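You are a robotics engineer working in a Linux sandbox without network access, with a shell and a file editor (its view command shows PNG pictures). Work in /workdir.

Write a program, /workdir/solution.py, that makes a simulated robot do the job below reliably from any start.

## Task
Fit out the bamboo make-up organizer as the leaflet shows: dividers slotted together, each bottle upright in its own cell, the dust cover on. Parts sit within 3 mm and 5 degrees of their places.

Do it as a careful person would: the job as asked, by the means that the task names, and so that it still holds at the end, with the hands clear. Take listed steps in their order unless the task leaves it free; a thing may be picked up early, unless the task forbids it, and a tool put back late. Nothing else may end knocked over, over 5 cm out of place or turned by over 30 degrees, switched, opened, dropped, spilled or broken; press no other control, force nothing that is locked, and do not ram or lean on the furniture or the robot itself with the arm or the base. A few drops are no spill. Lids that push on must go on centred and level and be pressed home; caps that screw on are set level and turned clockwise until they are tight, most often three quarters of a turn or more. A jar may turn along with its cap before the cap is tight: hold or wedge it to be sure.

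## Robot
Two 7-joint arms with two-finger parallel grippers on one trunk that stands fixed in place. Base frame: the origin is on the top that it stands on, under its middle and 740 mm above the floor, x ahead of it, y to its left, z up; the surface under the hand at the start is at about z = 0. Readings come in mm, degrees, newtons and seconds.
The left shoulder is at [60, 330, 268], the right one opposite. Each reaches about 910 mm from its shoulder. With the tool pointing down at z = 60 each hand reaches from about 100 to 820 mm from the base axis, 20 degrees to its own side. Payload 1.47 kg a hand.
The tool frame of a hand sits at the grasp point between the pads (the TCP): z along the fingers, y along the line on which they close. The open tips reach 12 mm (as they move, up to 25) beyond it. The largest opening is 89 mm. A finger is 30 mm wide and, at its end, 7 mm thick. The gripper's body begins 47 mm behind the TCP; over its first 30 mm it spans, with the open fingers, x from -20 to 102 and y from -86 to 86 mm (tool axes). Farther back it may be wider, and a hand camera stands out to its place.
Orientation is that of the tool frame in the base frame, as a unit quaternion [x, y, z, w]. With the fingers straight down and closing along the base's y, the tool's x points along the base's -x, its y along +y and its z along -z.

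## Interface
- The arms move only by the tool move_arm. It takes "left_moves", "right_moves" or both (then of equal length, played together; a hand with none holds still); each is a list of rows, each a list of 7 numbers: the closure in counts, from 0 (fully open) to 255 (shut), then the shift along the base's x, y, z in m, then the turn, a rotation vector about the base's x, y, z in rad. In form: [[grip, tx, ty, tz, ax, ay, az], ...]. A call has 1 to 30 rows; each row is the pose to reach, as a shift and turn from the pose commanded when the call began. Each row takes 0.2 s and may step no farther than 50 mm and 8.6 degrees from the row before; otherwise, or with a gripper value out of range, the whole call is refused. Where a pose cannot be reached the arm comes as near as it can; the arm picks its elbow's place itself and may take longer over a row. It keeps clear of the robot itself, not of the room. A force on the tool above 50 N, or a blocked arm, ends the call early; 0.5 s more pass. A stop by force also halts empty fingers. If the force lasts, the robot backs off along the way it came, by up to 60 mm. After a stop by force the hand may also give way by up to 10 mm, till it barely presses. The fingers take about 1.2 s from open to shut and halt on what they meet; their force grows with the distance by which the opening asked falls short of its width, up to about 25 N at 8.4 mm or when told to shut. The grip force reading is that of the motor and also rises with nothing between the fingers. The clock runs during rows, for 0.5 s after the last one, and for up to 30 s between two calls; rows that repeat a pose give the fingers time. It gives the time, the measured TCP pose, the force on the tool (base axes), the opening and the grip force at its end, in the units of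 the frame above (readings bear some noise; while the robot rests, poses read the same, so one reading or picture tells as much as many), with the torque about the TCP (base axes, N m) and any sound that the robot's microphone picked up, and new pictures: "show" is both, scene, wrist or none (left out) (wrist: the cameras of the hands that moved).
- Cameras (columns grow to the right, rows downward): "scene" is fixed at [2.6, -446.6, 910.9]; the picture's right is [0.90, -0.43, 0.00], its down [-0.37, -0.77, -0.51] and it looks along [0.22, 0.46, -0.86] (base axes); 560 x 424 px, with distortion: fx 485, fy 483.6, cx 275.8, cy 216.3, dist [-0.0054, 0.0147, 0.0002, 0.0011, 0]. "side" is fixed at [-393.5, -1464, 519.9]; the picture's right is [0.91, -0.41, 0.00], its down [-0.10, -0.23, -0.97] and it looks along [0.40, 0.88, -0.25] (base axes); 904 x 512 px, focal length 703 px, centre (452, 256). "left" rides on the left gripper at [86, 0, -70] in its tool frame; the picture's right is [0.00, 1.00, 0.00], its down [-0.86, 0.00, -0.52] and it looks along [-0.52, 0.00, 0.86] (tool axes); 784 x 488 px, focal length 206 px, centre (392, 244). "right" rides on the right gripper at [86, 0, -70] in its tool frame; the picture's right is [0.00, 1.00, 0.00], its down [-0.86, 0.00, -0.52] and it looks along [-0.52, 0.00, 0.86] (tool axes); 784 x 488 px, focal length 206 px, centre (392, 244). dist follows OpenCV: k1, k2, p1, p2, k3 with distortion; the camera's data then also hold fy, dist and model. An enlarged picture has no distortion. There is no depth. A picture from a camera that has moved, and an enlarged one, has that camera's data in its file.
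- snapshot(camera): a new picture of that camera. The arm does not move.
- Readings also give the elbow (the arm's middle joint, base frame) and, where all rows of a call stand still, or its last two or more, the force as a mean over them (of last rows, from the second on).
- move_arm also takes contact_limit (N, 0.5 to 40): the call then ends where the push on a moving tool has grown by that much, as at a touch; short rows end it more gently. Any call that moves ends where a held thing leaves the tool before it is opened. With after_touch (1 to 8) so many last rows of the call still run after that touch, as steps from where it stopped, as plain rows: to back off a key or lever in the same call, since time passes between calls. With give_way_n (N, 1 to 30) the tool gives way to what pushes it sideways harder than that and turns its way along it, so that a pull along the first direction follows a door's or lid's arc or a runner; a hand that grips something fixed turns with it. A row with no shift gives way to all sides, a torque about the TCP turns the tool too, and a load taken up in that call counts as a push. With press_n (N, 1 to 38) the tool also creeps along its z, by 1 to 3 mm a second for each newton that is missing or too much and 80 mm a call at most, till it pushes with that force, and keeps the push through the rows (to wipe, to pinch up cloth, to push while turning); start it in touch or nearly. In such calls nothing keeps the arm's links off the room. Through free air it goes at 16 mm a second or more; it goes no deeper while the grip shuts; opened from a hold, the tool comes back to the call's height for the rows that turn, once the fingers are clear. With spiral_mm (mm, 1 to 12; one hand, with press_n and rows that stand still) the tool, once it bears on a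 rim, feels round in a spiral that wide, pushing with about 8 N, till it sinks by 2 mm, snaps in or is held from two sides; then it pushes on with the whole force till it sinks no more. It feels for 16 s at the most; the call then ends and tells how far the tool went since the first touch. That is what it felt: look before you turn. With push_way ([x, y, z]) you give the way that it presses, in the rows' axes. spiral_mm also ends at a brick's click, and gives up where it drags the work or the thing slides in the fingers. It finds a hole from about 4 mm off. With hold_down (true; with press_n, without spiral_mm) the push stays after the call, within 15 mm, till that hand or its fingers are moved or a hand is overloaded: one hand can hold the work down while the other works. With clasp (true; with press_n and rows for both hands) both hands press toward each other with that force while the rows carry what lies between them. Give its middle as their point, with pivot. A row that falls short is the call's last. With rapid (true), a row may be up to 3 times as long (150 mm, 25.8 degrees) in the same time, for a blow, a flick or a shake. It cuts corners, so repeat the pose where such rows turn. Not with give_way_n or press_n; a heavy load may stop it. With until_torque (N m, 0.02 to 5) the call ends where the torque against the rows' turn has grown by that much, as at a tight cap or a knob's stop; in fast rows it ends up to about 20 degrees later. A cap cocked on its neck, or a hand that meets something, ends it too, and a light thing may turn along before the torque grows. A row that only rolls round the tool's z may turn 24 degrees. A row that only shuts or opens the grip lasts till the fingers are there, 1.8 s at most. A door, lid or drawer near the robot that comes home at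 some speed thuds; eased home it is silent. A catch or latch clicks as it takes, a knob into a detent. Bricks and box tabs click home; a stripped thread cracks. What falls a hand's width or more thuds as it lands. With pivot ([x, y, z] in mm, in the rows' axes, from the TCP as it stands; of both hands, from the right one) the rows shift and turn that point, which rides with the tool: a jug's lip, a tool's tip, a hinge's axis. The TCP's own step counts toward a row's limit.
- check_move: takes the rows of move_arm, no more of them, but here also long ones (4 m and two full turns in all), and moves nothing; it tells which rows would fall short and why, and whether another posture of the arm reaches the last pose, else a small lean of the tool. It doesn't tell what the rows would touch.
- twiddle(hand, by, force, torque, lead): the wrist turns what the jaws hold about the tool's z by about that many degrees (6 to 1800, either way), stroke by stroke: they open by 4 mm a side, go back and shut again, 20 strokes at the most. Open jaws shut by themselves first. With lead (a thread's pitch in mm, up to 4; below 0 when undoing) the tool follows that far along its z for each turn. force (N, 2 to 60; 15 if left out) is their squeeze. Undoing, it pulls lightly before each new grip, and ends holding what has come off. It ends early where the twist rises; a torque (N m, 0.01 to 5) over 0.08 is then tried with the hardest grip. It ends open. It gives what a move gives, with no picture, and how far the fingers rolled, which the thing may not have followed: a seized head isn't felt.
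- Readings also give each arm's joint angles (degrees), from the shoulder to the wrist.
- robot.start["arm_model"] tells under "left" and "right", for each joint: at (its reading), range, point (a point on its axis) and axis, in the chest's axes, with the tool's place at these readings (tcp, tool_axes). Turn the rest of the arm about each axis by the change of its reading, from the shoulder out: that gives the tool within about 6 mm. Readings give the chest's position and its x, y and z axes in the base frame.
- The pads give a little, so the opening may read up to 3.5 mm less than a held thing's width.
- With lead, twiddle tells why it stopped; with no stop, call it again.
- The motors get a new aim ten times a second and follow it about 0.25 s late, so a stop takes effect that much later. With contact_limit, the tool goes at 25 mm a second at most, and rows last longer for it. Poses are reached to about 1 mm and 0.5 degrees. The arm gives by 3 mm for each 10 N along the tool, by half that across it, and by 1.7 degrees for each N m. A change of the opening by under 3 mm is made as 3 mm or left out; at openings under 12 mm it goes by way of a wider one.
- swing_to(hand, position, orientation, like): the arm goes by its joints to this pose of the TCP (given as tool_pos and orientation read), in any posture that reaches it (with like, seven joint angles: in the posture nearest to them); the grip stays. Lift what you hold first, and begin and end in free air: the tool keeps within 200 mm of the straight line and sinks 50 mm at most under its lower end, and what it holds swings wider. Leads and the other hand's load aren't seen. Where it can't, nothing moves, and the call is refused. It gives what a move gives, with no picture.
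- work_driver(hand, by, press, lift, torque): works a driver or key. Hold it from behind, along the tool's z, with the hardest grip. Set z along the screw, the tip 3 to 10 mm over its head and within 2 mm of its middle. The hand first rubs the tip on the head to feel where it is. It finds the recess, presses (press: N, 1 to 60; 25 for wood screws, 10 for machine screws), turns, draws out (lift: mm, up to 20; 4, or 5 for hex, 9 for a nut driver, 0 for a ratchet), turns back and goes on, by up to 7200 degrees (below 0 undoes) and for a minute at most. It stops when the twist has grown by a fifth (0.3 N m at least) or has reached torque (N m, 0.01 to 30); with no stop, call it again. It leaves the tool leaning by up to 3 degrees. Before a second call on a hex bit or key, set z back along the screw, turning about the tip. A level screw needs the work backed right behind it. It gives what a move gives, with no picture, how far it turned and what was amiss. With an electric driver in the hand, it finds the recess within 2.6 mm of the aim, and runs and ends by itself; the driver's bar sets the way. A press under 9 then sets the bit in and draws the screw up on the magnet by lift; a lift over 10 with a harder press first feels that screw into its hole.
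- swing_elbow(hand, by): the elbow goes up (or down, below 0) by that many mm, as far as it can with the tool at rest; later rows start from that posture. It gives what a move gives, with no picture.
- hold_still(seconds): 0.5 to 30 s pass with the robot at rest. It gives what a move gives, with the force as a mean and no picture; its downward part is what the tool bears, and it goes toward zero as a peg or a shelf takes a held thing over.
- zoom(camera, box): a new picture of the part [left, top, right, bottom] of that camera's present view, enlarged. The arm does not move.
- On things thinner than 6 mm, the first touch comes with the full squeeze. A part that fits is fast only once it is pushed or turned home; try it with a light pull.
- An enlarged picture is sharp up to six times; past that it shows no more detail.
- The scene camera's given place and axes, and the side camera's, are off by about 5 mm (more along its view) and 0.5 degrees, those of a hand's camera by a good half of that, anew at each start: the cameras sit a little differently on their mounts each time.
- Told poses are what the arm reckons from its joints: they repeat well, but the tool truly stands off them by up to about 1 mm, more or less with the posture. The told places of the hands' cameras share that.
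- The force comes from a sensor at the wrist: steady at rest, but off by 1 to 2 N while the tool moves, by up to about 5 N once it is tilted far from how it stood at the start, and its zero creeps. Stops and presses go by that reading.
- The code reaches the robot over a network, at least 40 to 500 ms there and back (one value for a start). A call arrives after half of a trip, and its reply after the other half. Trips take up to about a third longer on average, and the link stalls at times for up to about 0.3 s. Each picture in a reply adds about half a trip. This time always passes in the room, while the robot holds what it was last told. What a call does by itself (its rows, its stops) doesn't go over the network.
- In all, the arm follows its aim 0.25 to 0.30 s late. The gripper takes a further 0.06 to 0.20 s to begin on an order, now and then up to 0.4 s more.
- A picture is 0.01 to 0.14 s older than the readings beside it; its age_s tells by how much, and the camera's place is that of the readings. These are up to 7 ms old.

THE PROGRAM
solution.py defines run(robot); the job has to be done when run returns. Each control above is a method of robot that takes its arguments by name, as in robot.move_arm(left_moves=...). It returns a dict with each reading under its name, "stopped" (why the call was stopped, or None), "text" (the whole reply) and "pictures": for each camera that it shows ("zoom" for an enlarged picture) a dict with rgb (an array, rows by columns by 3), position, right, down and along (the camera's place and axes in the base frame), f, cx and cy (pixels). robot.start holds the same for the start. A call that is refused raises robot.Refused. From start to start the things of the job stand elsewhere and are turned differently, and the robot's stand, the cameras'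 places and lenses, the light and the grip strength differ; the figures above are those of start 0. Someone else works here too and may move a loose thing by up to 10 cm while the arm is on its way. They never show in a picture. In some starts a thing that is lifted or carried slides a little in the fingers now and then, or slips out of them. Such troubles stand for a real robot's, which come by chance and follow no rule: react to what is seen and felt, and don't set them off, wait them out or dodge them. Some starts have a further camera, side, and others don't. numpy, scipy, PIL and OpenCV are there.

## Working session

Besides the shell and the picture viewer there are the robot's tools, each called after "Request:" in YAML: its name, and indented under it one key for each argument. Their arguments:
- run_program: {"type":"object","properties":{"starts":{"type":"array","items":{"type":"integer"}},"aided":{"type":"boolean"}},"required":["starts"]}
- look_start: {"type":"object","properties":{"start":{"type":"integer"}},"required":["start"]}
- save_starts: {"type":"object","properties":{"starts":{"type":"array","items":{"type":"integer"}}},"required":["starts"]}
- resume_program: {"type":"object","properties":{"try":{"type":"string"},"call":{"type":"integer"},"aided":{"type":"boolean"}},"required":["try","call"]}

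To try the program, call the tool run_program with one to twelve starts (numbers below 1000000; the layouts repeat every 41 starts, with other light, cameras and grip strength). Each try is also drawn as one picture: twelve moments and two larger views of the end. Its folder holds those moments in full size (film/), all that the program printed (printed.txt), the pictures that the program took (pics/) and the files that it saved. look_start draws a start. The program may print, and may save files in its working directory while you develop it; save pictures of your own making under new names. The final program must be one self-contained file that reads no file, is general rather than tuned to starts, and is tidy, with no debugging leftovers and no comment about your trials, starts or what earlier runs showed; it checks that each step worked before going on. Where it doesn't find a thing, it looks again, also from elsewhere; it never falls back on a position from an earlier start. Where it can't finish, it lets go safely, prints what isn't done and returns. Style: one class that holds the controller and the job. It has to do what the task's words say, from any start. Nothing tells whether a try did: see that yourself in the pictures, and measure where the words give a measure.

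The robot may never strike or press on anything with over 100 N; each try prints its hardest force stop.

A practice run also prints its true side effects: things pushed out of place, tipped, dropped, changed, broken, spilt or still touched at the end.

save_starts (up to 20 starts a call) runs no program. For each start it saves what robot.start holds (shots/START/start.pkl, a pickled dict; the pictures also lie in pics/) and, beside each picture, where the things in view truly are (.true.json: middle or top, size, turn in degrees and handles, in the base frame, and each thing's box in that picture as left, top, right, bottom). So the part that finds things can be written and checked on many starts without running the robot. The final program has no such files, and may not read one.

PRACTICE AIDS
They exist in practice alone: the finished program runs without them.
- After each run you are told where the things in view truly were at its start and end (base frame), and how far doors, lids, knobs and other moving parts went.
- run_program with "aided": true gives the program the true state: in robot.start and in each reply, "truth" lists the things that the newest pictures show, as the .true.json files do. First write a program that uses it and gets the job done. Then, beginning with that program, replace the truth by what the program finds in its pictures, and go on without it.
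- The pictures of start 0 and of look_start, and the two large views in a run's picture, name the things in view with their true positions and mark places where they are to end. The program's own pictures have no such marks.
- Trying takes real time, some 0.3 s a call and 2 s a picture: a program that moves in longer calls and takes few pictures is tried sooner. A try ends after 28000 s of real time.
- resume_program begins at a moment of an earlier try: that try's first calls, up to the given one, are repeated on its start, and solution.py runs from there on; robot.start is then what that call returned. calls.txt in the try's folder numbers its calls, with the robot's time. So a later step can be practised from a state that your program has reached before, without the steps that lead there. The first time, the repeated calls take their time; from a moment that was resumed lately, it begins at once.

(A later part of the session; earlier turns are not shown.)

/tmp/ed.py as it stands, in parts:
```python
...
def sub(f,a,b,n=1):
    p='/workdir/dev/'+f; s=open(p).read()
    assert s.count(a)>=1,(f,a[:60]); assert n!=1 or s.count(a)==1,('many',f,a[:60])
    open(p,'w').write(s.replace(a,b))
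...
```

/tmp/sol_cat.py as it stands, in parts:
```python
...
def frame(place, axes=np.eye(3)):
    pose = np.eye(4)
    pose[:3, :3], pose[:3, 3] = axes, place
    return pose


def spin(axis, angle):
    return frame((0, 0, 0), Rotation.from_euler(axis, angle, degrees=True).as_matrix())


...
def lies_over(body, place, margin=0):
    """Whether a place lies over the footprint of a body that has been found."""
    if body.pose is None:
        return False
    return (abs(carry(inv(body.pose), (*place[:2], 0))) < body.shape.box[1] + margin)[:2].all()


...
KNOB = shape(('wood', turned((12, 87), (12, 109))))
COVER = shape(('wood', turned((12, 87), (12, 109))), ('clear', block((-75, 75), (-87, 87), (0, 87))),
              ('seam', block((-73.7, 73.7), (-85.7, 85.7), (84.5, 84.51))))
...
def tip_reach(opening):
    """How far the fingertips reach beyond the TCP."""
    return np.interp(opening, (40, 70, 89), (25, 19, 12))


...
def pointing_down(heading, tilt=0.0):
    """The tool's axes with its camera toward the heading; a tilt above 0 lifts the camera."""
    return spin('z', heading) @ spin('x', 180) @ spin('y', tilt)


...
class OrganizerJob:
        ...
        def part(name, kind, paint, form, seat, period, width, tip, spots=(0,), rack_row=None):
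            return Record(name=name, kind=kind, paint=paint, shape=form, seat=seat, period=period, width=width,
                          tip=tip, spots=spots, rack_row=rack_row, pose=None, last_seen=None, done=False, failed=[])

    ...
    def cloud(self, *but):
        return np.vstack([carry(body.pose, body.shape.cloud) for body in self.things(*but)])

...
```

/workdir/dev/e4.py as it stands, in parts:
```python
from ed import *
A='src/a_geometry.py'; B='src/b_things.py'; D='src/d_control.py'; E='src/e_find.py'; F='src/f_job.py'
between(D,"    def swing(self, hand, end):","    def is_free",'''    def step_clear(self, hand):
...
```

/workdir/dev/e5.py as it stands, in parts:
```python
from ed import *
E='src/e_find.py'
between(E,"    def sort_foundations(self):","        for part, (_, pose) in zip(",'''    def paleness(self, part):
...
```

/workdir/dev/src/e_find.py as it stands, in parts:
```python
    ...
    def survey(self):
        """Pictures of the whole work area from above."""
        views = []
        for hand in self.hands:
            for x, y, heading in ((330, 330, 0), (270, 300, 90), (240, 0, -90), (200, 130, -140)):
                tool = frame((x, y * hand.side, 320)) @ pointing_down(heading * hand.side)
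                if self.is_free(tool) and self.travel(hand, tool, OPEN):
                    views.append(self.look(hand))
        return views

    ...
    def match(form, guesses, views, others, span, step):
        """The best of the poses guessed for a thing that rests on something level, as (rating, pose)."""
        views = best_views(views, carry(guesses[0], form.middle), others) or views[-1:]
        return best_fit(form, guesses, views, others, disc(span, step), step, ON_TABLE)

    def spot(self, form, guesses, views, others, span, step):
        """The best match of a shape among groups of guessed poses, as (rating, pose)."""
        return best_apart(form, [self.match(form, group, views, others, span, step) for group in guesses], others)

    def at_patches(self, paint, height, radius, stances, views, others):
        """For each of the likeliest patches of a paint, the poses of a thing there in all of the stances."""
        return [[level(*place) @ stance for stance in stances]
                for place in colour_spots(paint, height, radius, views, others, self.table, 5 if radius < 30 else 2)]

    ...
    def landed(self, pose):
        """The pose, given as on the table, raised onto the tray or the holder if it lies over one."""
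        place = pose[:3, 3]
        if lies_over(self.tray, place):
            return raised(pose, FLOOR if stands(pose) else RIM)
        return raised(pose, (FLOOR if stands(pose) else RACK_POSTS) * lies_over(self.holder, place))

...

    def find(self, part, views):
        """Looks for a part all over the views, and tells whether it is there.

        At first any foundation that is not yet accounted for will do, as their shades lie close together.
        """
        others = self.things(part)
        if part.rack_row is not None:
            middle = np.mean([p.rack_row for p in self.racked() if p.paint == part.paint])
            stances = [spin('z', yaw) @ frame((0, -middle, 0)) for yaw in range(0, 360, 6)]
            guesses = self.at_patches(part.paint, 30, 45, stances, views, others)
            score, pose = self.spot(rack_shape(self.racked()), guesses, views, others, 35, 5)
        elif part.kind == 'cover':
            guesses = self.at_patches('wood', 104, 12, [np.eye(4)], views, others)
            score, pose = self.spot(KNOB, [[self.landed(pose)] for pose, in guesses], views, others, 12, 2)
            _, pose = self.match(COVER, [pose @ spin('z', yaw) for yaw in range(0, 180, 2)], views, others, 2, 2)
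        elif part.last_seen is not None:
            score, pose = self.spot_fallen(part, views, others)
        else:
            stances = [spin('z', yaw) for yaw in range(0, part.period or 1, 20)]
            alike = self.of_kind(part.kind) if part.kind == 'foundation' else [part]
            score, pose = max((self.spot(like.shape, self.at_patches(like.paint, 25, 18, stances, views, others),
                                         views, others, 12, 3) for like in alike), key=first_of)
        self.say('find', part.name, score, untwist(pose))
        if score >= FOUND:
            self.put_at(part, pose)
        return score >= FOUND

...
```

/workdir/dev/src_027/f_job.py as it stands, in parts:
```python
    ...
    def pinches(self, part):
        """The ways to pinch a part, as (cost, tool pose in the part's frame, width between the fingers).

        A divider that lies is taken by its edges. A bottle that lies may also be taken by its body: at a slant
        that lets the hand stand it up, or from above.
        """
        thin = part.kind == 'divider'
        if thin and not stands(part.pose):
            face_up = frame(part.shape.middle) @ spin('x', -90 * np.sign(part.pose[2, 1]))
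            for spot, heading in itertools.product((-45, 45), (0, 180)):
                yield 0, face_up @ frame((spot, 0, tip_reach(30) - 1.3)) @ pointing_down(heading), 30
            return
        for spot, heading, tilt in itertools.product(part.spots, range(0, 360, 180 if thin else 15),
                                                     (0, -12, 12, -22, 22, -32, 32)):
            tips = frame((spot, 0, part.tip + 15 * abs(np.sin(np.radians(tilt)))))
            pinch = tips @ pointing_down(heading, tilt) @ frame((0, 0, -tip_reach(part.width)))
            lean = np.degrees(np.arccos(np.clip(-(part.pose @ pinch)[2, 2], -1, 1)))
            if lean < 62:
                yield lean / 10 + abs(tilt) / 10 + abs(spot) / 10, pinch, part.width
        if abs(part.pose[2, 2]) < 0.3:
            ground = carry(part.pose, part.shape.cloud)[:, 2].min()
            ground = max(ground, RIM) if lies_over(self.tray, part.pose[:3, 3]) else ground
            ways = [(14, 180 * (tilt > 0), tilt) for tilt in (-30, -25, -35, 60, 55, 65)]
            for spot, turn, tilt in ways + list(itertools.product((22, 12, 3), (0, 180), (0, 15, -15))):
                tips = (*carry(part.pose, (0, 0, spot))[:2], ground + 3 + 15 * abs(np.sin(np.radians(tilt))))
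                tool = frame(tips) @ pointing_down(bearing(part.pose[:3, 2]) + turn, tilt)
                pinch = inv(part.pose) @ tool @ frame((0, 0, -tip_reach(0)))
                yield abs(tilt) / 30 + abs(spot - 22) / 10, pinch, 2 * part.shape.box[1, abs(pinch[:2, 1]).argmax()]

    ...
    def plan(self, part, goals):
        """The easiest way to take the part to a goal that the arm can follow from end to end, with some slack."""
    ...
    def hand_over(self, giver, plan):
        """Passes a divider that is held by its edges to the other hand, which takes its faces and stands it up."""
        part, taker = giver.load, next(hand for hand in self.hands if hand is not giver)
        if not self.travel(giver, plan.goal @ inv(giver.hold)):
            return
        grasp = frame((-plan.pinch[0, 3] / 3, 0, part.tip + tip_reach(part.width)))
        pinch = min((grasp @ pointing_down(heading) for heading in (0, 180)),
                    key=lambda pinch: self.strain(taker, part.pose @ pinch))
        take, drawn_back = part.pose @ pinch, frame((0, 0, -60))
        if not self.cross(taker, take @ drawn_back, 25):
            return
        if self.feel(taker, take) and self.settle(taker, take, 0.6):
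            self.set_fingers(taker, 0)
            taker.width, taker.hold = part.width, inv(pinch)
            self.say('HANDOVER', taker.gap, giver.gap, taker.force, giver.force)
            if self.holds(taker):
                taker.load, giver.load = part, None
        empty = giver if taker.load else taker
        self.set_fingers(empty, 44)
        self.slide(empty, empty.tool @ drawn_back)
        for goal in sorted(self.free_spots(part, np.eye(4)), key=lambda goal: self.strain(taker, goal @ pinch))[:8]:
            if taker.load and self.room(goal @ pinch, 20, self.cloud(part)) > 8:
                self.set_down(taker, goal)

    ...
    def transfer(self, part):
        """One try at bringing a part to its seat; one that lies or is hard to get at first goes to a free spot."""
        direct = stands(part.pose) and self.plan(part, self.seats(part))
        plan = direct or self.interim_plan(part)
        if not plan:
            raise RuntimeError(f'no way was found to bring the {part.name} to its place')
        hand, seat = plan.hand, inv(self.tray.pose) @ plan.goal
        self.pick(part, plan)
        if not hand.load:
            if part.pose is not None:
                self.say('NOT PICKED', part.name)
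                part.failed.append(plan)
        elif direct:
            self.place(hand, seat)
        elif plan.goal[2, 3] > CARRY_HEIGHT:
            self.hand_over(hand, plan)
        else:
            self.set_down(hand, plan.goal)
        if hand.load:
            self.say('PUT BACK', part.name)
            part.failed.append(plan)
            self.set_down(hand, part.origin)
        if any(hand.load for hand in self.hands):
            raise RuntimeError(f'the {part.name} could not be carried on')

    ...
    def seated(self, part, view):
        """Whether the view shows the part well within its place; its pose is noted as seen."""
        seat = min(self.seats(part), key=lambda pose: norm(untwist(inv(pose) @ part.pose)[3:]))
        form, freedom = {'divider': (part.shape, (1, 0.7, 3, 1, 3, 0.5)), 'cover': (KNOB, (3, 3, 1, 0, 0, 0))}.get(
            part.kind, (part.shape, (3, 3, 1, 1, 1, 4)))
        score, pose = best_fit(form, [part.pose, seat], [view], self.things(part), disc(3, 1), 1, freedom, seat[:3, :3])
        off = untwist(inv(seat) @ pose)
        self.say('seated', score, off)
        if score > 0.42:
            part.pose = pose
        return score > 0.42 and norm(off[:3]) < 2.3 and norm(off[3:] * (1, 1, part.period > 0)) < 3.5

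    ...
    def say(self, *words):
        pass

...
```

View /tmp/m.png

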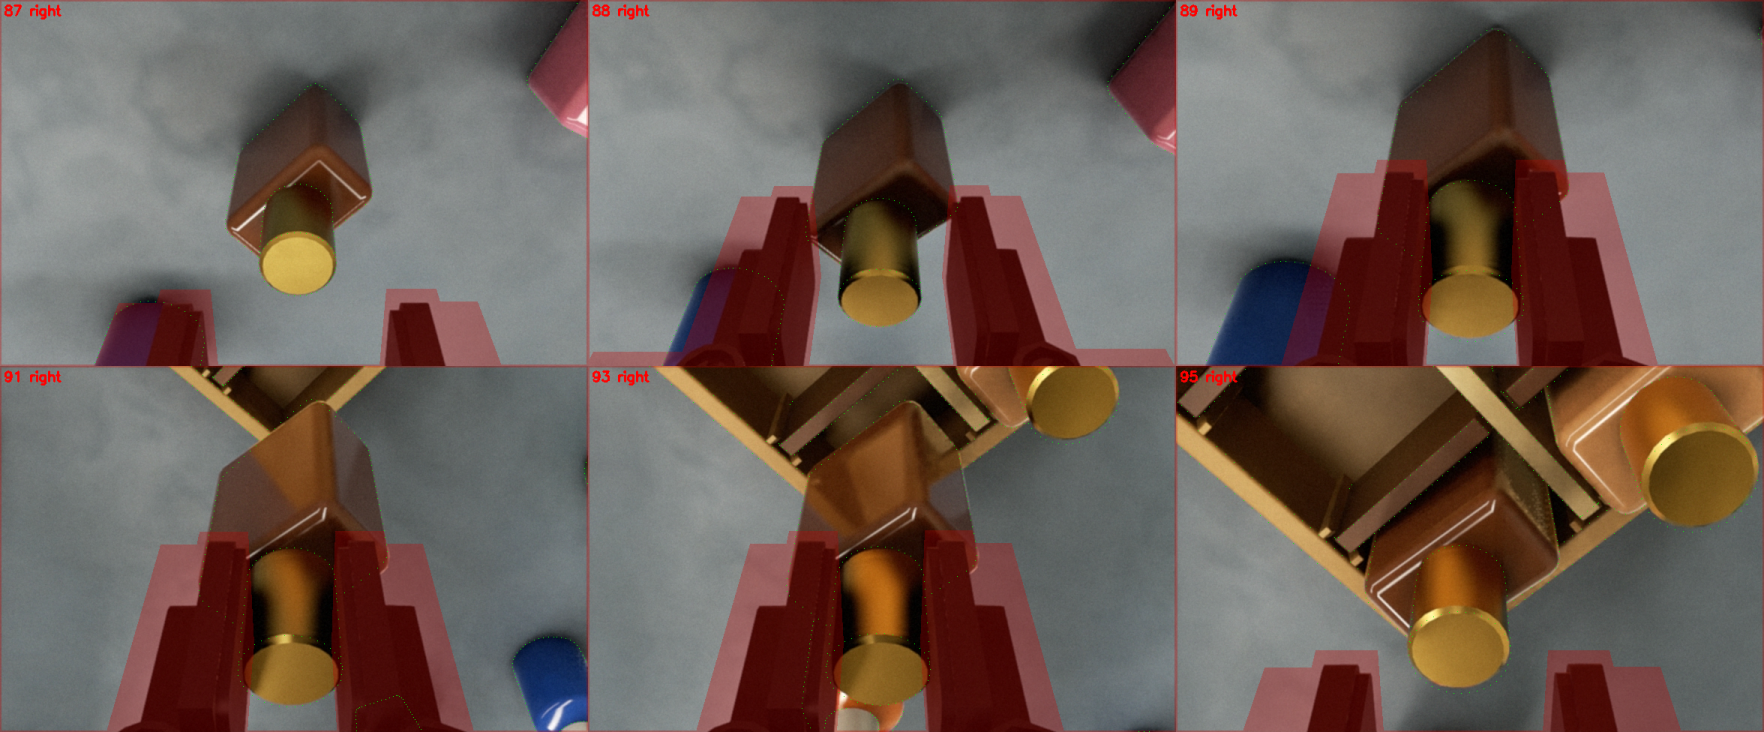

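```bash
cd /workdir/dev && python3 - <<'E'
from ed import *
sub('src/e_find.py', "((330, 330, 0), (270, 300, 90), (240, 0, -90), (200, 130, -140))", "((330, 330, 0), (330, 450, 135), (270, 300, 90), (240, 0, -90), (200, 130, -140))")
sub('src/e_find.py', """            guesses = self.at_patches('wood', 104, 12, [np.eye(4)], views, others)
            score, pose = self.spot(KNOB, [[self.landed(pose)] for pose, in guesses], views, others, 12, 2)
            _, pose = self.match(COVER, [pose @ spin('z', yaw) for yaw in range(0, 180, 2)], views, others, 2, 2)
""", """            score, pose = self.spot_cover(part, views, others)
""")
sub('src/e_find.py', """    def find(self, part, views):
""", """    def spot_cover(self, part, views, others):
        \"\"\"The best match of the cover, by its knob. It stands free of all else, unless it was lost at the tray.\"\"\"
        at_tray = part.last_seen is not None and lies_over(self.tray, part.last_seen[:3, 3], 100)
        taken = KDTree(self.cloud(part)[:, :2])
        guesses = [[self.landed(pose)] for pose, in self.at_patches('wood', 104, 12, [np.eye(4)], views, others)
                   if at_tray or taken.query(pose[:2, 3])[0] > 55]
        score, pose = self.spot(KNOB, guesses, views, others, 12, 2)
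        _, pose = self.match(COVER, [pose @ spin('z', yaw) for yaw in range(0, 180, 2)], views, others, 2, 2)
        return score, pose

    def find(self, part, views):
""")
sub('src/f_job.py', """            for spot, heading in itertools.product((-45, 45), (0, 180)):
                yield 0, face_up @ frame((spot, 0, tip_reach(30) - 1.3)) @ pointing_down(heading), 30
""", """            for spot, depth, heading in itertools.product((-45, 45, -30, 30, -15, 15), (5, 1.3), (0, 180)):
                yield (3 - abs(spot) / 15 + (depth < 5),
                       face_up @ frame((spot, 0, tip_reach(30) - depth)) @ pointing_down(heading), 30)
""")
sub('src/f_job.py', """        grasp = frame((-plan.pinch[0, 3] / 3, 0, part.tip + tip_reach(part.width)))
""", """        held_at = plan.pinch[0, 3]
        grasp = frame((held_at - np.copysign(60, held_at), 0, part.tip + tip_reach(part.width)))
""")
sub('src/f_job.py', """        if not plan:
            raise RuntimeError(f'no way was found to bring the {part.name} to its place')
""", """        if not plan:
            self.say('NO PLAN', part.name)
            return
""")
sub('src/f_job.py', "part.period > 0)) < 3.5", "part.period > 0)) < 3")
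E
cd .. && python3 dev/build.py && grep -n "c22[0-3]\|c21[89]" runs/028_start79/log.txt | cut -c1-100; sed -n '218,226p' runs/028_start79/calls.txt | cut -c1-200
```

```text
1867 lines
54:[ 322|c218|v40] recheck short divider 1 0.57 [-0.56  0.16 -0.05]
55:[ 324|c219|v40] grip 4.90 [ 61. -48. -50. 181. -50.  47.   5.]
56:[ 324|c220|v41] load 0.80 [-0.02 -0.88  0.01  0.09  0.04  0.31]
57:[ 324|c220|v41]   true load [0.05 1.17 0.  ] yaw 0.70 tilt 0 gap 4.90
58:[ 329|c223|v41] LOSE short divider 1 [254.5    1.33  99.49] {'name': 'short cream divider', 'cent
59:[ 329|c223|v41] DROP left stopped in row 8 (left hand): the held thing left the tool; the command
218 322.4 s zoom
219 324.2 s move_arm
220 324.3 s zoom
221 326.4 s move_arm
222 326.6 s check_move
223 328.7 s move_arm
224 328.8 s check_move
225 331.0 s move_arm
226 331.1 s zoom
```

Request:
run_program:
  starts: [79,85,88,89,90,91,92,93]
  aided: true

```text
start 79: the program ran to its end; ended at 1786 s after 1333 calls; force stops 0; side effects: none; picture: runs/029_start79/film.png
truly, at the start (base frame, mm): bamboo organizer middle [283.0, -15.0, 19.0], turned -86.0 degrees; long brown divider middle [125.0, 156.0, 23.0], turned -57.0 degrees; short cream divider middle [192.0, 200.0, 23.0], turned -57.0 degrees; long brown divider middle [158.0, 178.0, 23.0], turned -57.0 degrees; short cream divider middle [226.0, 221.0, 23.0], turned -57.0 degrees; brown foundation bottle middle [122.0, -48.0, 37.0], turned -153.0 degrees; beige foundation bottle middle [413.0, -85.0, 37.0], turned -11.0 degrees; cream foundation bottle middle [376.0, -364.0, 37.0], turned -84.0 degrees; purple nail lacquer bottle middle [209.0, -372.0, 35.0], turned 40.0 degrees; red nail lacquer bottle middle [325.0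, -287.0, 35.0], turned -58.0 degrees; pink nail lacquer bottle middle [459.0, -3.0, 35.0], turned 175.0 degrees; green serum bottle middle [386.0, -172.0, 39.0], turned -74.0 degrees; orange serum bottle middle [265.0, -176.0, 39.0], turned 50.0 degrees; blue serum bottle middle [472.0, -316.0, 39.0], turned 156.0 degrees; clear dust cover middle [473.0, 264.0, 55.0], turned -148.0 degrees; organizer leaflet middle [648.0, -144.0, 133.0], turned -91.0 degrees
truly, at the end (base frame, mm): bamboo organizer middle [283.0, -14.0, 19.0], turned -86.0 degrees; long brown divider middle [284.0, -29.0, 23.0], turned 4.0 degrees; short cream divider middle [309.0, -13.0, 23.0], turned -86.0 degrees; long brown divider middle [281.0, 16.0, 23.0], turned 4.0 degrees; short cream divider middle [256.0, -16.0, 23.0], turned -86.0 degrees; brown foundation bottle middle [332.0, 37.0, 45.0], turned 94.0 degrees; beige foundation bottle middle [279.0, 35.0, 45.0], turned 93.0 degrees; cream foundation bottle middle [227.0, 30.0, 45.0], turned -87.0 degrees; purple nail lacquer bottle middle [334.0, -2.0, 43.0], turned 91.0 degrees; red nail lacquer bottle middle [283.0, -6.0, 43.0], turned 93.0 degrees; pink nail lacquer bottle middle [230.0, -9.0, 43.0], turned 94.0 degrees; green serum bottle middle [339.0, -52.0, 47.0], turned -68.0 degrees; orange serum bottle middle [286.0, -55.0, 47.0], turned 45.0 degrees; blue serum bottle middle [233.0, -59.0, 47.0], turned -155.0 degrees; clear dust cover middle [283.0, -15.0, 63.0], turned -86.0 degrees
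[ 582|c445|v89] NOT SEATED brown foundation
[ 618|c471|v95] NOT PICKED brown foundation
[ 644|c491|v100] NOT PICKED brown foundation
[ 686|c515|v105] NOT PICKED brown foundation
[ 740|c543|v110] NOT PICKED brown foundation
[ 767|c563|v115] NOT PICKED brown foundation
END done 14 events 52 worst 1.6 mm 3 deg; bad: [] cpu 254 MB 451

start 85: the program ran to its end; ended at 969 s after 768 calls; force stops 0; side effects: none; picture: runs/029_start85/film.png
truly, at the start (base frame, mm): bamboo organizer middle [358.0, 27.0, 19.0], turned 13.0 degrees; long brown divider middle [307.0, 298.0, 23.0], turned -116.0 degrees; short cream divider middle [379.0, 263.0, 23.0], turned -116.0 degrees; long brown divider middle [343.0, 281.0, 23.0], turned -116.0 degrees; short cream divider middle [415.0, 246.0, 23.0], turned -116.0 degrees; brown foundation bottle middle [173.0, -30.0, 37.0], turned -118.0 degrees; beige foundation bottle middle [259.0, -178.0, 37.0], turned 97.0 degrees; cream foundation bottle middle [498.0, -64.0, 37.0], turned 11.0 degrees; purple nail lacquer bottle middle [187.0, -95.0, 35.0], turned 67.0 degrees; red nail lacquer bottle middle [440.0, -148.0, 35.0], turned -147.0 degrees; pink nail lacquer bottle middle [533.0, -267.0, 35.0], turned -16.0 degrees; green serum bottle middle [127.0, -202.0, 39.0], turned 165.0 degrees; orange serum bottle middle [296.0, -378.0, 39.0], turned -157.0 degrees; blue serum bottle middle [337.0, -167.0, 39.0], turned -139.0 degrees; clear dust cover middle [625.0, 304.0, 55.0], turned -5.0 degrees; divider holder middle [361.0, 272.0, 9.0], turned -116.0 degrees
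truly, at the end (base frame, mm): bamboo organizer middle [359.0, 27.0, 19.0], turned 14.0 degrees; long brown divider middle [373.0, 30.0, 23.0], turned 103.0 degrees; short cream divider middle [353.0, 53.0, 23.0], turned 14.0 degrees; long brown divider middle [329.0, 20.0, 23.0], turned 103.0 degrees; short cream divider middle [365.0, 1.0, 23.0], turned 14.0 degrees; brown foundation bottle middle [299.0, 67.0, 45.0], turned -167.0 degrees; beige foundation bottle middle [311.0, 16.0, 45.0], turned -167.0 degrees; cream foundation bottle middle [325.0, -35.0, 45.0], turned 13.0 degrees; purple nail lacquer bottle middle [338.0, 77.0, 43.0], turned 14.0 degrees; red nail lacquer bottle middle [351.0, 26.0, 43.0], turned -165.0 degrees; pink nail lacquer bottle middle [364.0, -26.0, 43.0], turned 14.0 degrees; green serum bottle middle [387.0, 89.0, 47.0], turned 90.0 degrees; orange serum bottle middle [398.0, 37.0, 47.0], turned -100.0 degrees; blue serum bottle middle [411.0, -14.0, 47.0], turned -131.0 degrees; clear dust cover middle [360.0, 27.0, 63.0], turned 14.0 degrees

END done 14 events 0 worst 1.5 mm 1 deg; bad: [] cpu 55 MB 501

start 88: the program ran to its end; ended at 1129 s after 738 calls; force stops 0; side effects: none; picture: runs/029_start88/film.png
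truly, at the start (base frame, mm): bamboo organizer middle [252.0, 180.0, 19.0], turned -99.0 degrees; long brown divider middle [177.0, 441.0, 23.0], turned -116.0 degrees; short cream divider middle [249.0, 406.0, 23.0], turned -116.0 degrees; long brown divider middle [213.0, 423.0, 23.0], turned -116.0 degrees; short cream divider middle [285.0, 389.0, 23.0], turned -116.0 degrees; brown foundation bottle middle [296.0, -117.0, 37.0], turned -145.0 degrees; beige foundation bottle middle [195.0, -179.0, 37.0], turned 15.0 degrees; cream foundation bottle middle [423.0, -18.0, 37.0], turned 77.0 degrees; purple nail lacquer bottle middle [512.0, -133.0, 35.0], turned 39.0 degrees; red nail lacquer bottle middle [414.0, 78.0, 35.0], turned 150.0 degrees; pink nail lacquer bottle middle [490.0, 23.0, 35.0], turned -56.0 degrees; green serum bottle middle [400.0, -170.0, 39.0], turned 23.0 degrees; orange serum bottle middle [280.0, 30.0, 39.0], turned 134.0 degrees; blue serum bottle middle [82.0, 104.0, 39.0], turned -135.0 degrees; clear dust cover middle [491.0, 408.0, 55.0], turned 96.0 degrees; organizer leaflet middle [671.0, 96.0, 133.0], turned -91.0 degrees
truly, at the end (base frame, mm): bamboo organizer middle [252.0, 180.0, 19.0], turned -100.0 degrees; long brown divider middle [250.0, 165.0, 23.0], turned 171.0 degrees; short cream divider middle [278.0, 175.0, 23.0], turned -100.0 degrees; long brown divider middle [257.0, 210.0, 23.0], turned 171.0 degrees; short cream divider middle [226.0, 184.0, 23.0], turned -99.0 degrees; brown foundation bottle middle [314.0, 218.0, 45.0], turned -100.0 degrees; beige foundation bottle middle [261.0, 227.0, 45.0], turned 80.0 degrees; cream foundation bottle middle [208.0, 236.0, 45.0], turned 81.0 degrees;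 purple nail lacquer bottle middle [306.0, 179.0, 43.0], turned 81.0 degrees; red nail lacquer bottle middle [253.0, 188.0, 43.0], turned 82.0 degrees; pink nail lacquer bottle middle [201.0, 197.0, 43.0], turned -100.0 degrees; green serum bottle middle [298.0, 130.0, 47.0], turned 54.0 degrees; orange serum bottle middle [246.0, 139.0, 47.0], turned 123.0 degrees; blue serum bottle middle [194.0, 147.0, 47.0], turned -109.0 degrees; clear dust cover middle [253.0, 180.0, 63.0], turned 80.0 degrees; divider holder middle [232.0, 415.0, 9.0], turned -116.0 degrees

END done 14 events 0 worst 2.3 mm 2 deg; bad: [] cpu 53 MB 449

start 89: the program ran to its end; ended at 900 s after 756 calls; force stops 0; side effects: none; picture: runs/029_start89/film.png
truly, at the start (base frame, mm): bamboo organizer middle [375.0, -8.0, 19.0], turned 167.0 degrees; long brown divider middle [192.0, 191.0, 23.0], turned -84.0 degrees; short cream divider middle [271.0, 200.0, 23.0], turned -84.0 degrees; long brown divider middle [231.0, 195.0, 23.0], turned -84.0 degrees; short cream divider middle [311.0, 204.0, 23.0], turned -84.0 degrees; brown foundation bottle middle [546.0, -83.0, 37.0], turned 92.0 degrees; beige foundation bottle middle [363.0, -229.0, 37.0], turned -89.0 degrees; cream foundation bottle middle [183.0, -416.0, 37.0], turned 15.0 degrees; purple nail lacquer bottle middle [344.0, -153.0, 35.0], turned 88.0 degrees; red nail lacquer bottle middle [262.0, -314.0, 35.0], turned 7.0 degrees; pink nail lacquer bottle middle [209.0, -51.0, 35.0], turned -155.0 degrees; green serum bottle middle [400.0, -396.0, 39.0], turned -97.0 degrees; orange serum bottle middle [512.0, -319.0, 39.0], turned -4.0 degrees; blue serum bottle middle [210.0, -146.0, 39.0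], turned -71.0 degrees; clear dust cover middle [559.0, 232.0, 55.0], turned -89.0 degrees; organizer leaflet middle [692.0, -112.0, 133.0], turned -93.0 degrees
truly, at the end (base frame, mm): bamboo organizer middle [374.0, -9.0, 19.0], turned 168.0 degrees; long brown divider middle [360.0, -5.0, 23.0], turned -102.0 degrees; short cream divider middle [368.0, -34.0, 23.0], turned 167.0 degrees; long brown divider middle [404.0, -15.0, 23.0], turned -102.0 degrees; short cream divider middle [379.0, 17.0, 23.0], turned 167.0 degrees; brown foundation bottle middle [410.0, -70.0, 45.0], turned 167.0 degrees; beige foundation bottle middle [422.0, -20.0, 45.0], turned -13.0 degrees; cream foundation bottle middle [433.0, 33.0, 45.0], turned 168.0 degrees; purple nail lacquer bottle middle [371.0, -63.0, 43.0], turned -12.0 degrees; red nail lacquer bottle middle [382.0, -11.0, 43.0], turned -13.0 degrees; pink nail lacquer bottle middle [393.0, 42.0, 43.0], turned 169.0 degrees; green serum bottle middle [323.0, -53.0, 47.0], turned -18.0 degrees; orange serum bottle middle [334.0, 0.0, 47.0], turned 26.0 degrees; blue serum bottle middle [345.0, 52.0, 47.0], turned -91.0 degrees; clear dust cover middle [375.0, -8.0, 63.0], turned 168.0 degrees
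[ 812|c684|v143] REVIEW green serum
END done 14 events 1 worst 1.4 mm 1 deg; bad: [] cpu 55 MB 441

start 90: the program ran to its end; ended at 968 s after 778 calls; force stops 0; side effects: none; picture: runs/029_start90/film.png
truly, at the start (base frame, mm): bamboo organizer middle [327.0, -3.0, 19.0], turned 107.0 degrees; long brown divider middle [160.0, 245.0, 23.0], turned -116.0 degrees; short cream divider middle [232.0, 209.0, 23.0], turned -116.0 degrees; long brown divider middle [196.0, 227.0, 23.0], turned -116.0 degrees; short cream divider middle [268.0, 192.0, 23.0], turned -116.0 degrees; brown foundation bottle middle [137.0, -148.0, 37.0], turned -103.0 degrees; beige foundation bottle middle [519.0, -210.0, 37.0], turned -179.0 degrees; cream foundation bottle middle [452.0, 136.0, 37.0], turned -90.0 degrees; purple nail lacquer bottle middle [241.0, -315.0, 35.0], turned -146.0 degrees; red nail lacquer bottle middle [552.0, -14.0, 35.0], turned 108.0 degrees; pink nail lacquer bottle middle [408.0, -220.0, 35.0], turned -71.0 degrees; green serum bottle middle [151.0, 27.0, 39.0], turned -70.0 degrees; orange serum bottle middle [486.0, -26.0, 39.0], turned -20.0 degrees; blue serum bottle middle [308.0, -332.0, 39.0], turned -56.0 degrees; clear dust cover middle [478.0, 311.0, 55.0], turned 0.0 degrees; organizer leaflet middle [694.0, -60.0, 133.0], turned -90.0 degrees
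truly, at the end (base frame, mm): bamboo organizer middle [327.0, -2.0, 19.0], turned 107.0 degrees; long brown divider middle [323.0, 11.0, 23.0], turned 17.0 degrees; short cream divider middle [302.0, -10.0, 23.0], turned 108.0 degrees; long brown divider middle [337.0, -32.0, 23.0], turned 17.0 degrees; short cream divider middle [352.0, 6.0, 23.0], turned 107.0 degrees; brown foundation bottle middle [292.0, -65.0, 45.0], turned -73.0 degrees; beige foundation bottle middle [342.0, -48.0, 45.0], turned -72.0 degrees; cream foundation bottle middle [392.0, -33.0, 45.0], turned -73.0 degrees; purple nail lacquer bottle middle [279.0, -25.0, 43.0], turned -72.0 degrees; red nail lacquer bottle middle [330.0, -9.0, 43.0], turned 107.0 degrees; pink nail lacquer bottle middle [380.0, 6.0, 43.0], turned -73.0 degrees; green serum bottle middle [265.0, 21.0, 47.0], turned -95.0 degrees; orange serum bottle middle [315.0, 37.0, 47.0], turned -3.0 degrees; blue serum bottle middle [364.0, 51.0, 47.0], turned 3.0 degrees; clear dust cover middle [327.0, -1.0, 63.0], turned -73.0 degrees
[ 212|c116|v27] SLIDE long divider 1 [ 2.26  1.14 -1.37] tilt 1 yaw 0.45
[ 216|c120|v29] SLIDE long divider 1 [ 2.98  1.45 -0.82] tilt 0 yaw -0.01
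[ 276|c173|v34] SLIDE long divider 2 [ 2.78  1.84 -0.83] tilt 0 yaw -0.33
[ 283|c178|v36] SLIDE long divider 2 [ 2.41  1.38 -1.66] tilt 0 yaw 0.10
[ 287|c182|v38] SLIDE long divider 2 [ 2.57  1.77 -1.88] tilt 0 yaw -0.35
[ 287|c182|v38] LOADOFF [ 2.63  1.64 -1.72] yaw -0.24 tilt 0 gap 4.80
END done 14 events 14 worst 2.4 mm 1 deg; bad: [] cpu 57 MB 455

start 91: the program ran to its end; ended at 1234 s after 769 calls; force stops 0; side effects: none; picture: runs/029_start91/film.png
truly, at the start (base frame, mm): bamboo organizer middle [310.0, 90.0, 19.0], turned -7.0 degrees; long brown divider middle [279.0, 343.0, 23.0], turned -99.0 degrees; short cream divider middle [358.0, 331.0, 23.0], turned -99.0 degrees; long brown divider middle [319.0, 337.0, 23.0], turned -99.0 degrees; short cream divider middle [398.0, 324.0, 23.0], turned -99.0 degrees; brown foundation bottle middle [467.0, -158.0, 37.0], turned 112.0 degrees; beige foundation bottle middle [238.0, -91.0, 37.0], turned 39.0 degrees; cream foundation bottle middle [423.0, -58.0, 37.0], turned 83.0 degrees; purple nail lacquer bottle middle [116.0, 5.0, 35.0], turned -19.0 degrees; red nail lacquer bottle middle [215.0, -216.0, 35.0], turned -111.0 degrees; pink nail lacquer bottle middle [422.0, -314.0, 35.0], turned -95.0 degrees; green serum bottle middle [49.0, -203.0, 39.0], turned -78.0 degrees; orange serum bottle middle [85.0, 89.0, 39.0], turned 170.0 degrees; blue serum bottle middle [490.0, -43.0, 39.0], turned 23.0 degrees; clear dust cover middle [548.0, 388.0, 55.0], turned 150.0 degrees; organizer leaflet middle [644.0, -12.0, 133.0], turned -91.0 degrees
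truly, at the end (base frame, mm): bamboo organizer middle [310.0, 90.0, 19.0], turned -7.0 degrees; long brown divider middle [325.0, 88.0, 23.0], turned 83.0 degrees; short cream divider middle [313.0, 116.0, 23.0], turned -7.0 degrees; long brown divider middle [280.0, 94.0, 23.0], turned 83.0 degrees; short cream divider middle [307.0, 64.0, 23.0], turned -7.0 degrees; brown foundation bottle middle [268.0, 149.0, 45.0], turned 173.0 degrees; beige foundation bottle middle [262.0, 96.0, 45.0], turned -7.0 degrees; cream foundation bottle middle [255.0, 43.0, 45.0], turned 174.0 degrees; purple nail lacquer bottle middle [309.0, 144.0, 43.0], turned -7.0 degrees; red nail lacquer bottle middle [303.0, 92.0, 43.0], turned 173.0 degrees; pink nail lacquer bottle middle [296.0, 38.0, 43.0], turned -6.0 degrees; green serum bottle middle [356.0, 138.0, 47.0], turned 146.0 degrees; orange serum bottle middle [351.0, 84.0, 47.0], turned -142.0 degrees; blue serum bottle middle [345.0, 33.0, 47.0], turned 62.0 degrees; clear dust cover middle [310.0, 90.0, 63.0], turned 173.0 degrees

END done 14 events 0 worst 1.4 mm 1 deg; bad: [] cpu 56 MB 418

start 92: the program ran to its end; ended at 1269 s after 889 calls; force stops 0; side effects: none; picture: runs/029_start92/film.png
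truly, at the start (base frame, mm): bamboo organizer middle [478.0, 26.0, 19.0], turned 12.0 degrees; long brown divider middle [147.0, 154.0, 23.0], turned -88.0 degrees; short cream divider middle [227.0, 156.0, 23.0], turned -88.0 degrees; long brown divider middle [187.0, 155.0, 23.0], turned -88.0 degrees; short cream divider middle [267.0, 157.0, 23.0], turned -88.0 degrees; brown foundation bottle middle [177.0, -3.0, 37.0], turned -6.0 degrees; beige foundation bottle middle [280.0, -129.0, 37.0], turned 108.0 degrees; cream foundation bottle middle [238.0, -60.0, 37.0], turned 173.0 degrees; purple nail lacquer bottle middle [392.0, -141.0, 35.0], turned 144.0 degrees; red nail lacquer bottle middle [277.0, -269.0, 35.0], turned -139.0 degrees; pink nail lacquer bottle middle [331.0, 26.0, 35.0], turned -30.0 degrees; green serum bottle middle [383.0, -234.0, 39.0], turned 175.0 degrees; orange serum bottle middle [176.0, -67.0, 39.0], turned 114.0 degrees; blue serum bottle middle [524.0, -257.0, 39.0], turned 104.0 degrees; clear dust cover middle [496.0, 318.0, 55.0], turned 0.0 degrees; divider holder middle [207.0, 156.0, 9.0], turned -88.0 degrees
truly, at the end (base frame, mm): bamboo organizer middle [479.0, 27.0, 19.0], turned 12.0 degrees; long brown divider middle [493.0, 30.0, 23.0], turned -78.0 degrees; short cream divider middle [473.0, 53.0, 23.0], turned 12.0 degrees; long brown divider middle [449.0, 20.0, 23.0], turned -78.0 degrees; short cream divider middle [485.0, 1.0, 23.0], turned 12.0 degrees; brown foundation bottle middle [420.0, 68.0, 45.0], turned 13.0 degrees; beige foundation bottle middle [431.0, 15.0, 45.0], turned -167.0 degrees; cream foundation bottle middle [442.0, -36.0, 45.0], turned -168.0 degrees; purple nail lacquer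 bottle middle [460.0, 76.0, 43.0], turned -167.0 degrees; red nail lacquer bottle middle [470.0, 25.0, 43.0], turned -167.0 degrees; pink nail lacquer bottle middle [483.0, -26.0, 43.0], turned 12.0 degrees; green serum bottle middle [507.0, 87.0, 47.0], turned -174.0 degrees; orange serum bottle middle [519.0, 35.0, 47.0], turned 133.0 degrees; blue serum bottle middle [529.0, -16.0, 47.0], turned 114.0 degrees; clear dust cover middle [478.0, 26.0, 63.0], turned 13.0 degrees
[ 306|c173|v36] SLIDE long divider 2 [-0.3   0.49  4.02] tilt 0 yaw -0.42
[ 306|c173|v36] LOADOFF [-0.3   0.36  3.98] yaw -0.11 tilt 0 gap 4.70
[ 311|c177|v38] SLIDE long divider 2 [-0.43  0.47  4.32] tilt 0 yaw -0.42
[ 311|c177|v38] LOADOFF [-0.43  0.68  4.27] yaw -0.16 tilt 0 gap 4.70
[ 352|c210|v38] EASE left 3.7 3.8:0.4,0.1,3.2 3.8:0.4,-0.0,4.2 3.8:-1.3,-0.2,3.4 3.7:1.0,-
[ 620|c422|v83] SLIDE brown foundation [0.1  0.46 4.16] tilt 1 yaw -3.23
END done 14 events 20 worst 1.8 mm 1 deg; bad: [] cpu 61 MB 439

start 93: the program ran to its end; ended at 1189 s after 737 calls; force stops 0; side effects: none; picture: runs/029_start93/film.png
truly, at the start (base frame, mm): bamboo organizer middle [226.0, -46.0, 19.0], turned -160.0 degrees; long brown divider middle [245.0, 183.0, 23.0], turned -70.0 degrees; short cream divider middle [321.0, 210.0, 23.0], turned -70.0 degrees; long brown divider middle [283.0, 196.0, 23.0], turned -70.0 degrees; short cream divider middle [358.0, 223.0, 23.0], turned -70.0 degrees; brown foundation bottle middle [51.0, -221.0, 37.0], turned -9.0 degrees; beige foundation bottle middle [379.0, -212.0, 37.0], turned -160.0 degrees; cream foundation bottle middle [286.0, -224.0, 37.0], turned -113.0 degrees; purple nail lacquer bottle middle [236.0, -415.0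, 35.0], turned 24.0 degrees; red nail lacquer bottle middle [425.0, -29.0, 35.0], turned -81.0 degrees; pink nail lacquer bottle middle [223.0, -265.0, 35.0], turned -129.0 degrees; green serum bottle middle [377.0, -311.0, 39.0], turned -165.0 degrees; orange serum bottle middle [186.0, -334.0, 39.0], turned 98.0 degrees; blue serum bottle middle [142.0, -404.0, 39.0], turned 148.0 degrees; clear dust cover middle [539.0, 226.0, 55.0], turned -63.0 degrees; organizer leaflet middle [635.0, -117.0, 133.0], turned -89.0 degrees
truly, at the end (base frame, mm): bamboo organizer middle [225.0, -46.0, 19.0], turned -160.0 degrees; long brown divider middle [212.0, -51.0, 23.0], turned -70.0 degrees; short cream divider middle [234.0, -71.0, 23.0], turned -159.0 degrees; long brown divider middle [254.0, -35.0, 23.0], turned -70.0 degrees; short cream divider middle [216.0, -21.0, 23.0], turned -160.0 degrees; brown foundation bottle middle [290.0, -78.0, 45.0], turned 21.0 degrees; beige foundation bottle middle [273.0, -29.0, 45.0], turned -160.0 degrees; cream foundation bottle middle [253.0, 21.0, 45.0], turned -160.0 degrees; purple nail lacquer bottle middle [252.0, -93.0, 43.0], turned 19.0 degrees; red nail lacquer bottle middle [234.0, -43.0, 43.0], turned -160.0 degrees; pink nail lacquer bottle middle [216.0, 7.0, 43.0], turned -161.0 degrees; green serum bottle middle [206.0, -109.0, 47.0], turned -97.0 degrees; orange serum bottle middle [187.0, -60.0, 47.0], turned 162.0 degrees; blue serum bottle middle [168.0, -11.0, 47.0], turned -100.0 degrees; clear dust cover middle [225.0, -47.0, 63.0], turned -160.0 degrees
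[1070|c663|v143] REVIEW pink lacquer
END done 14 events 1 worst 2.0 mm 1 deg; bad: [] cpu 56 MB 444
```

```bash
cd /workdir && sed -n '/plan brown found/,/plan pink/p' runs/029_start79/log.txt | grep -v "slid?\|check:" | cut -c1-135 | head -64; grep -E "\] [A-Z]{3}" runs/029_start79/log.txt | cut -c1-70 | sed -n '7,60p' | awk '{$1="";print}' | cut -c1-60 | paste - - 
```

```text
[ 533|c401|v76] plan brown foundation right spot -0.00 tilt -0.00 rolls 38.71 -49.47 room 14.66 22.09
[ 536|c404|v77] recheck brown foundation 0.65 [ 0.37 -0.1  -1.17]
[ 546|c411|v78] recheck brown foundation 0.67 [-0.23 -0.77 -0.31]
[ 548|c412|v78] grip 18.70 [ 50. -22.  31. 164.  19.  36. -51.]
[ 548|c413|v79] load 0.64 [ 0.75  0.73  0.07  0.64 -0.77 -0.99]
[ 548|c413|v79]   true load [ 0.87 -0.83 -0.06] yaw 0.85 tilt 1 gap 18.70
[ 554|c417|v80] tray 0.72 0.88 [ 0.03  0.06 -0.14]
[ 554|c418|v81] load 0.65 [ 0.88 -0.39  0.06  0.27  0.15  0.29]
[ 554|c418|v81]   true load [-0.86 -0.09  0.48] yaw 0.43 tilt 1 gap 18.70
[ 559|c421|v82] tray 0.71 0.96 [-0.03 -0.66 -0.01]
[ 559|c422|v83] load 0.63 [-2.5  -0.29 -0.06  0.56 -0.5   1.26]
[ 559|c422|v83]   true load [ 2.21  0.13 -0.57] yaw 1.58 tilt 1 gap 18.70
[ 573|c433|v83] ease left 0.1 0.2:-0.1,0.1,1.6 0.1:-0.7,1.1,5.4
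[ 577|c436|v84] tray 0.72 0.97 [-0.19  0.15  0.01]
[ 577|c437|v85] seated 0.62 [ 0.63  3.66  0.64 -0.1   0.04  0.75]
[ 579|c440|v86] tray 0.70 0.90 [ 0.41 -0.08  0.15]
[ 579|c441|v87] seated 0.60 [ 1.47  4.47  0.01  1.57 -1.   -0.18]
[ 582|c444|v88] tray 0.73 0.95 [-0.32  0.45 -0.19]
[ 582|c445|v89] seated 0.56 [ 0.82  3.2  -0.38  0.1   0.01  1.12]
[ 582|c445|v89] NOT SEATED brown foundation
[ 587|c451|v91] study 0.57 2
[ 587|c451|v91]   true study [107.82  20.65   3.9 ] yaw 88.11 tilt 0 89.05
[ 598|c454|v91] plan brown foundation right spot -25.57 tilt -25.00 rolls 25.29 90.92 room 5.24 4.32
[ 602|c457|v92] recheck brown foundation 0.51 [ 2.66 -4.81  0.  ]
[ 604|c460|v93] recheck brown foundation 0.51 [ 0.19 -0.11 -0.  ]
[ 606|c463|v94] recheck brown foundation 0.59 [-1.7   3.09  0.19]
[ 615|c469|v95] recheck brown foundation 0.53 [ 0.98 -1.46 -0.2 ]
[ 615|c469|v95] not gripped None
[ 618|c471|v95] NOT PICKED brown foundation
[ 624|c477|v97] study 0.58 2
[ 624|c477|v97]   true study [-105.97  -20.62    4.17] yaw 88.55 tilt 0 87.71
[ 635|c482|v97] plan brown foundation right spot 12.41 tilt -25.00 rolls 25.64 119.18 room 2.56 3.97
[ 640|c485|v98] recheck brown foundation 0.59 [-0.64 -0.08 -0.  ]
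[ 642|c488|v99] recheck brown foundation 0.50 [-0.37 -0.23 -0.  ]
[ 644|c491|v100] recheck brown foundation 0.52 [ 0.21 -0.02 -0.  ]
[ 644|c491|v100] NOT PICKED brown foundation
[ 650|c497|v102] study 0.57 2
[ 650|c497|v102]   true study [-105.54  -22.2     4.28] yaw 89.22 tilt 0 88.63
[ 674|c505|v102] plan brown foundation left spot 11.83 tilt -30.00 rolls 146.12 123.45 room 2.50 4.39
[ 682|c509|v103] recheck brown foundation 0.51 [ 0.75 -0.59  0.  ]
[ 684|c512|v104] recheck brown foundation 0.50 [ 3.97 -1.81 -0.28]
[ 686|c515|v105] recheck brown foundation 0.52 [-6.79  2.83  0.28]
[ 686|c515|v105] NOT PICKED brown foundation
[ 695|c522|v107] study 0.62 2
[ 695|c522|v107]   true study [ 77.21 -78.37   3.58] yaw 30.14 tilt 0 80.27
[ 720|c530|v107] plan brown foundation right spot -28.46 tilt -15.00 rolls 28.95 35.30 room 5.38 10.89
[ 729|c534|v108] recheck brown foundation 0.52 [-0.38 -2.35  1.76]
[ 731|c537|v109] recheck brown foundation 0.54 [-0.52  2.35 -0.27]
[ 738|c541|v110] recheck brown foundation 0.53 [-0.05  7.16 -1.86]
[ 738|c541|v110] not gripped None
[ 740|c543|v110] NOT PICKED brown foundation
[ 746|c549|v112] study 0.56 2
[ 746|c549|v112]   true study [-106.35  -19.23    3.79] yaw 87.78 tilt 0 86.63
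[ 757|c554|v112] plan brown foundation right spot 12.87 tilt -25.00 rolls 25.78 -12.43 room 2.54 3.54
[ 763|c557|v113] recheck brown foundation 0.57 [ 1.97 -1.25 -0.65]
[ 765|c560|v114] recheck brown foundation 0.58 [-2.62  0.83  0.04]
[ 767|c563|v115] recheck brown foundation 0.59 [-1.06  0.15  0.56]
[ 767|c563|v115] NOT PICKED brown foundation
[ 773|c569|v117] study 0.54 2
[ 773|c569|v117]   true study [-106.55  -18.13    3.97] yaw 87.27 tilt 0 85.94
[ 796|c577|v117] plan brown foundation left spot 13.26 tilt -25.00 rolls 149.14 -88.76 room 2.52 2.51
[ 806|c581|v118] recheck brown foundation 0.56 [ 0.59 -0.83  0.  ]
[ 807|c584|v119] recheck brown foundation 0.55 [-0.13 -0.45  0.06]
[ 809|c587|v120] recheck brown foundation 0.52 [-1.08  0.07  0.89]
 809|c587|v120] NOT PICKED brown foundation	 849|c610|v125] LOSE brown foundation [232.06 -40.29 34.87] 
 LOSE pink lacquer [460.01 -2.44 99.59] {'name': 'pi	 DROP left stopped in row 6 (left hand): the held thin
 REVIEW green serum	 SLIDE dust cover [0.58 0.54 6.44] tilt 1 yaw 1.05
 LOADOFF [-3.44 0.62 6.39] yaw 0.88 tilt 1 gap 23.90	 SLIDE dust cover [0.62 0.61 6.33] tilt 0 yaw 1.30
 LOADOFF [-4.69 1.69 6.32] yaw 1.29 tilt 0 gap 23.90	 EASE left 10.1 14.9:-0.8,1.7,-1.0 13.4:1.2,-0.9,2.4
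 NOT PLACED True None 18.09	 SLIDE dust cover [ 2.26 -0.72 7.2 ] tilt 2 yaw 0.30
 LOADOFF [-5.77 0.22 7.23] yaw 0.51 tilt 2 gap 23.9	 SLIDE dust cover [2.82 0.25 6.71] tilt 2 yaw -0.10
 LOADOFF [-4.69 1.78 6.74] yaw 0.38 tilt 2 gap 23.9	 EASE left 10.2 14.4:1.4,0.0,1.0 13.8:1.6,-1.3,2.9 13
 NOT PLACED True None 18.23	 SLIDE dust cover [ 2.66 -0.75 7.49] tilt 2 yaw -0.1
 LOADOFF [-6.16 1.09 7.54] yaw 0.70 tilt 2 gap 23.9	 SLIDE dust cover [ 2.46 -0.17 7.71] tilt 2 yaw -0.6
 LOADOFF [-5.35 0.6 7.74] yaw 0.51 tilt 2 gap 23.9	 EASE left 12.7 14.9:1.3,-1.0,3.0 14.7:1.5,-1.3,3.1 1
 NOT PLACED True None 20.68	 PUT BACK dust cover
 EASE left 8.0 12.5:0.9,-0.3,1.4 11.0:0.9,0.1,1.7 9.7	 SLIDE dust cover [ 1.63 -0.26 7.44] tilt 0 yaw 0.89
 LOADOFF [ 1.63 -0.26 7.44] yaw 0.89 tilt 0 gap 23.9	 SLIDE dust cover [ 1. -0.69 7.85] tilt 0 yaw 0.43
 LOADOFF [ 4.7 -1.4 7.84] yaw -0.09 tilt 0 gap 23.	 SLIDE dust cover [ 0.69 -0.01 7.95] tilt 1 yaw 0.84
 LOADOFF [ 3.76 -0.83 7.99] yaw 0.02 tilt 1 gap 23.9	 NOT PLACED True None 43.89
 SLIDE dust cover [1.05 0.56 7.75] tilt 2 yaw 0.20	 LOADOFF [ 4.67 -0.95 7.75] yaw -0.33 tilt 2 gap 23.
 SLIDE dust cover [ 0.77 -0.61 8.25] tilt 1 yaw 0.84	 LOADOFF [ 4.28 -1.13 8.27] yaw 0.12 tilt 1 gap 23.9
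 NOT PLACED True None 43.58	 SLIDE dust cover [1.07 0.33 7.67] tilt 2 yaw 0.36
 LOADOFF [ 4.56 -0.89 7.69] yaw -0.62 tilt 2 gap 23.	 SLIDE dust cover [0.69 0.15 7.56] tilt 2 yaw 0.83
 LOADOFF [ 4.28 -0.23 7.6 ] yaw 0.36 tilt 2 gap 23.9	 EASE left 8.6 15.0:-1.8,2.2,0.2 14.7:-0.8,0.8,1.0 13
 NOT PLACED True None 16.61	 PUT BACK dust cover
 EASE left 4.2 4.9:0.1,0.2,1.3 4.4:0.1,1.1,3.4 4.3:0.	 LOSE dust cover [471.89 254.51 12.15] {'name': 'cle
```

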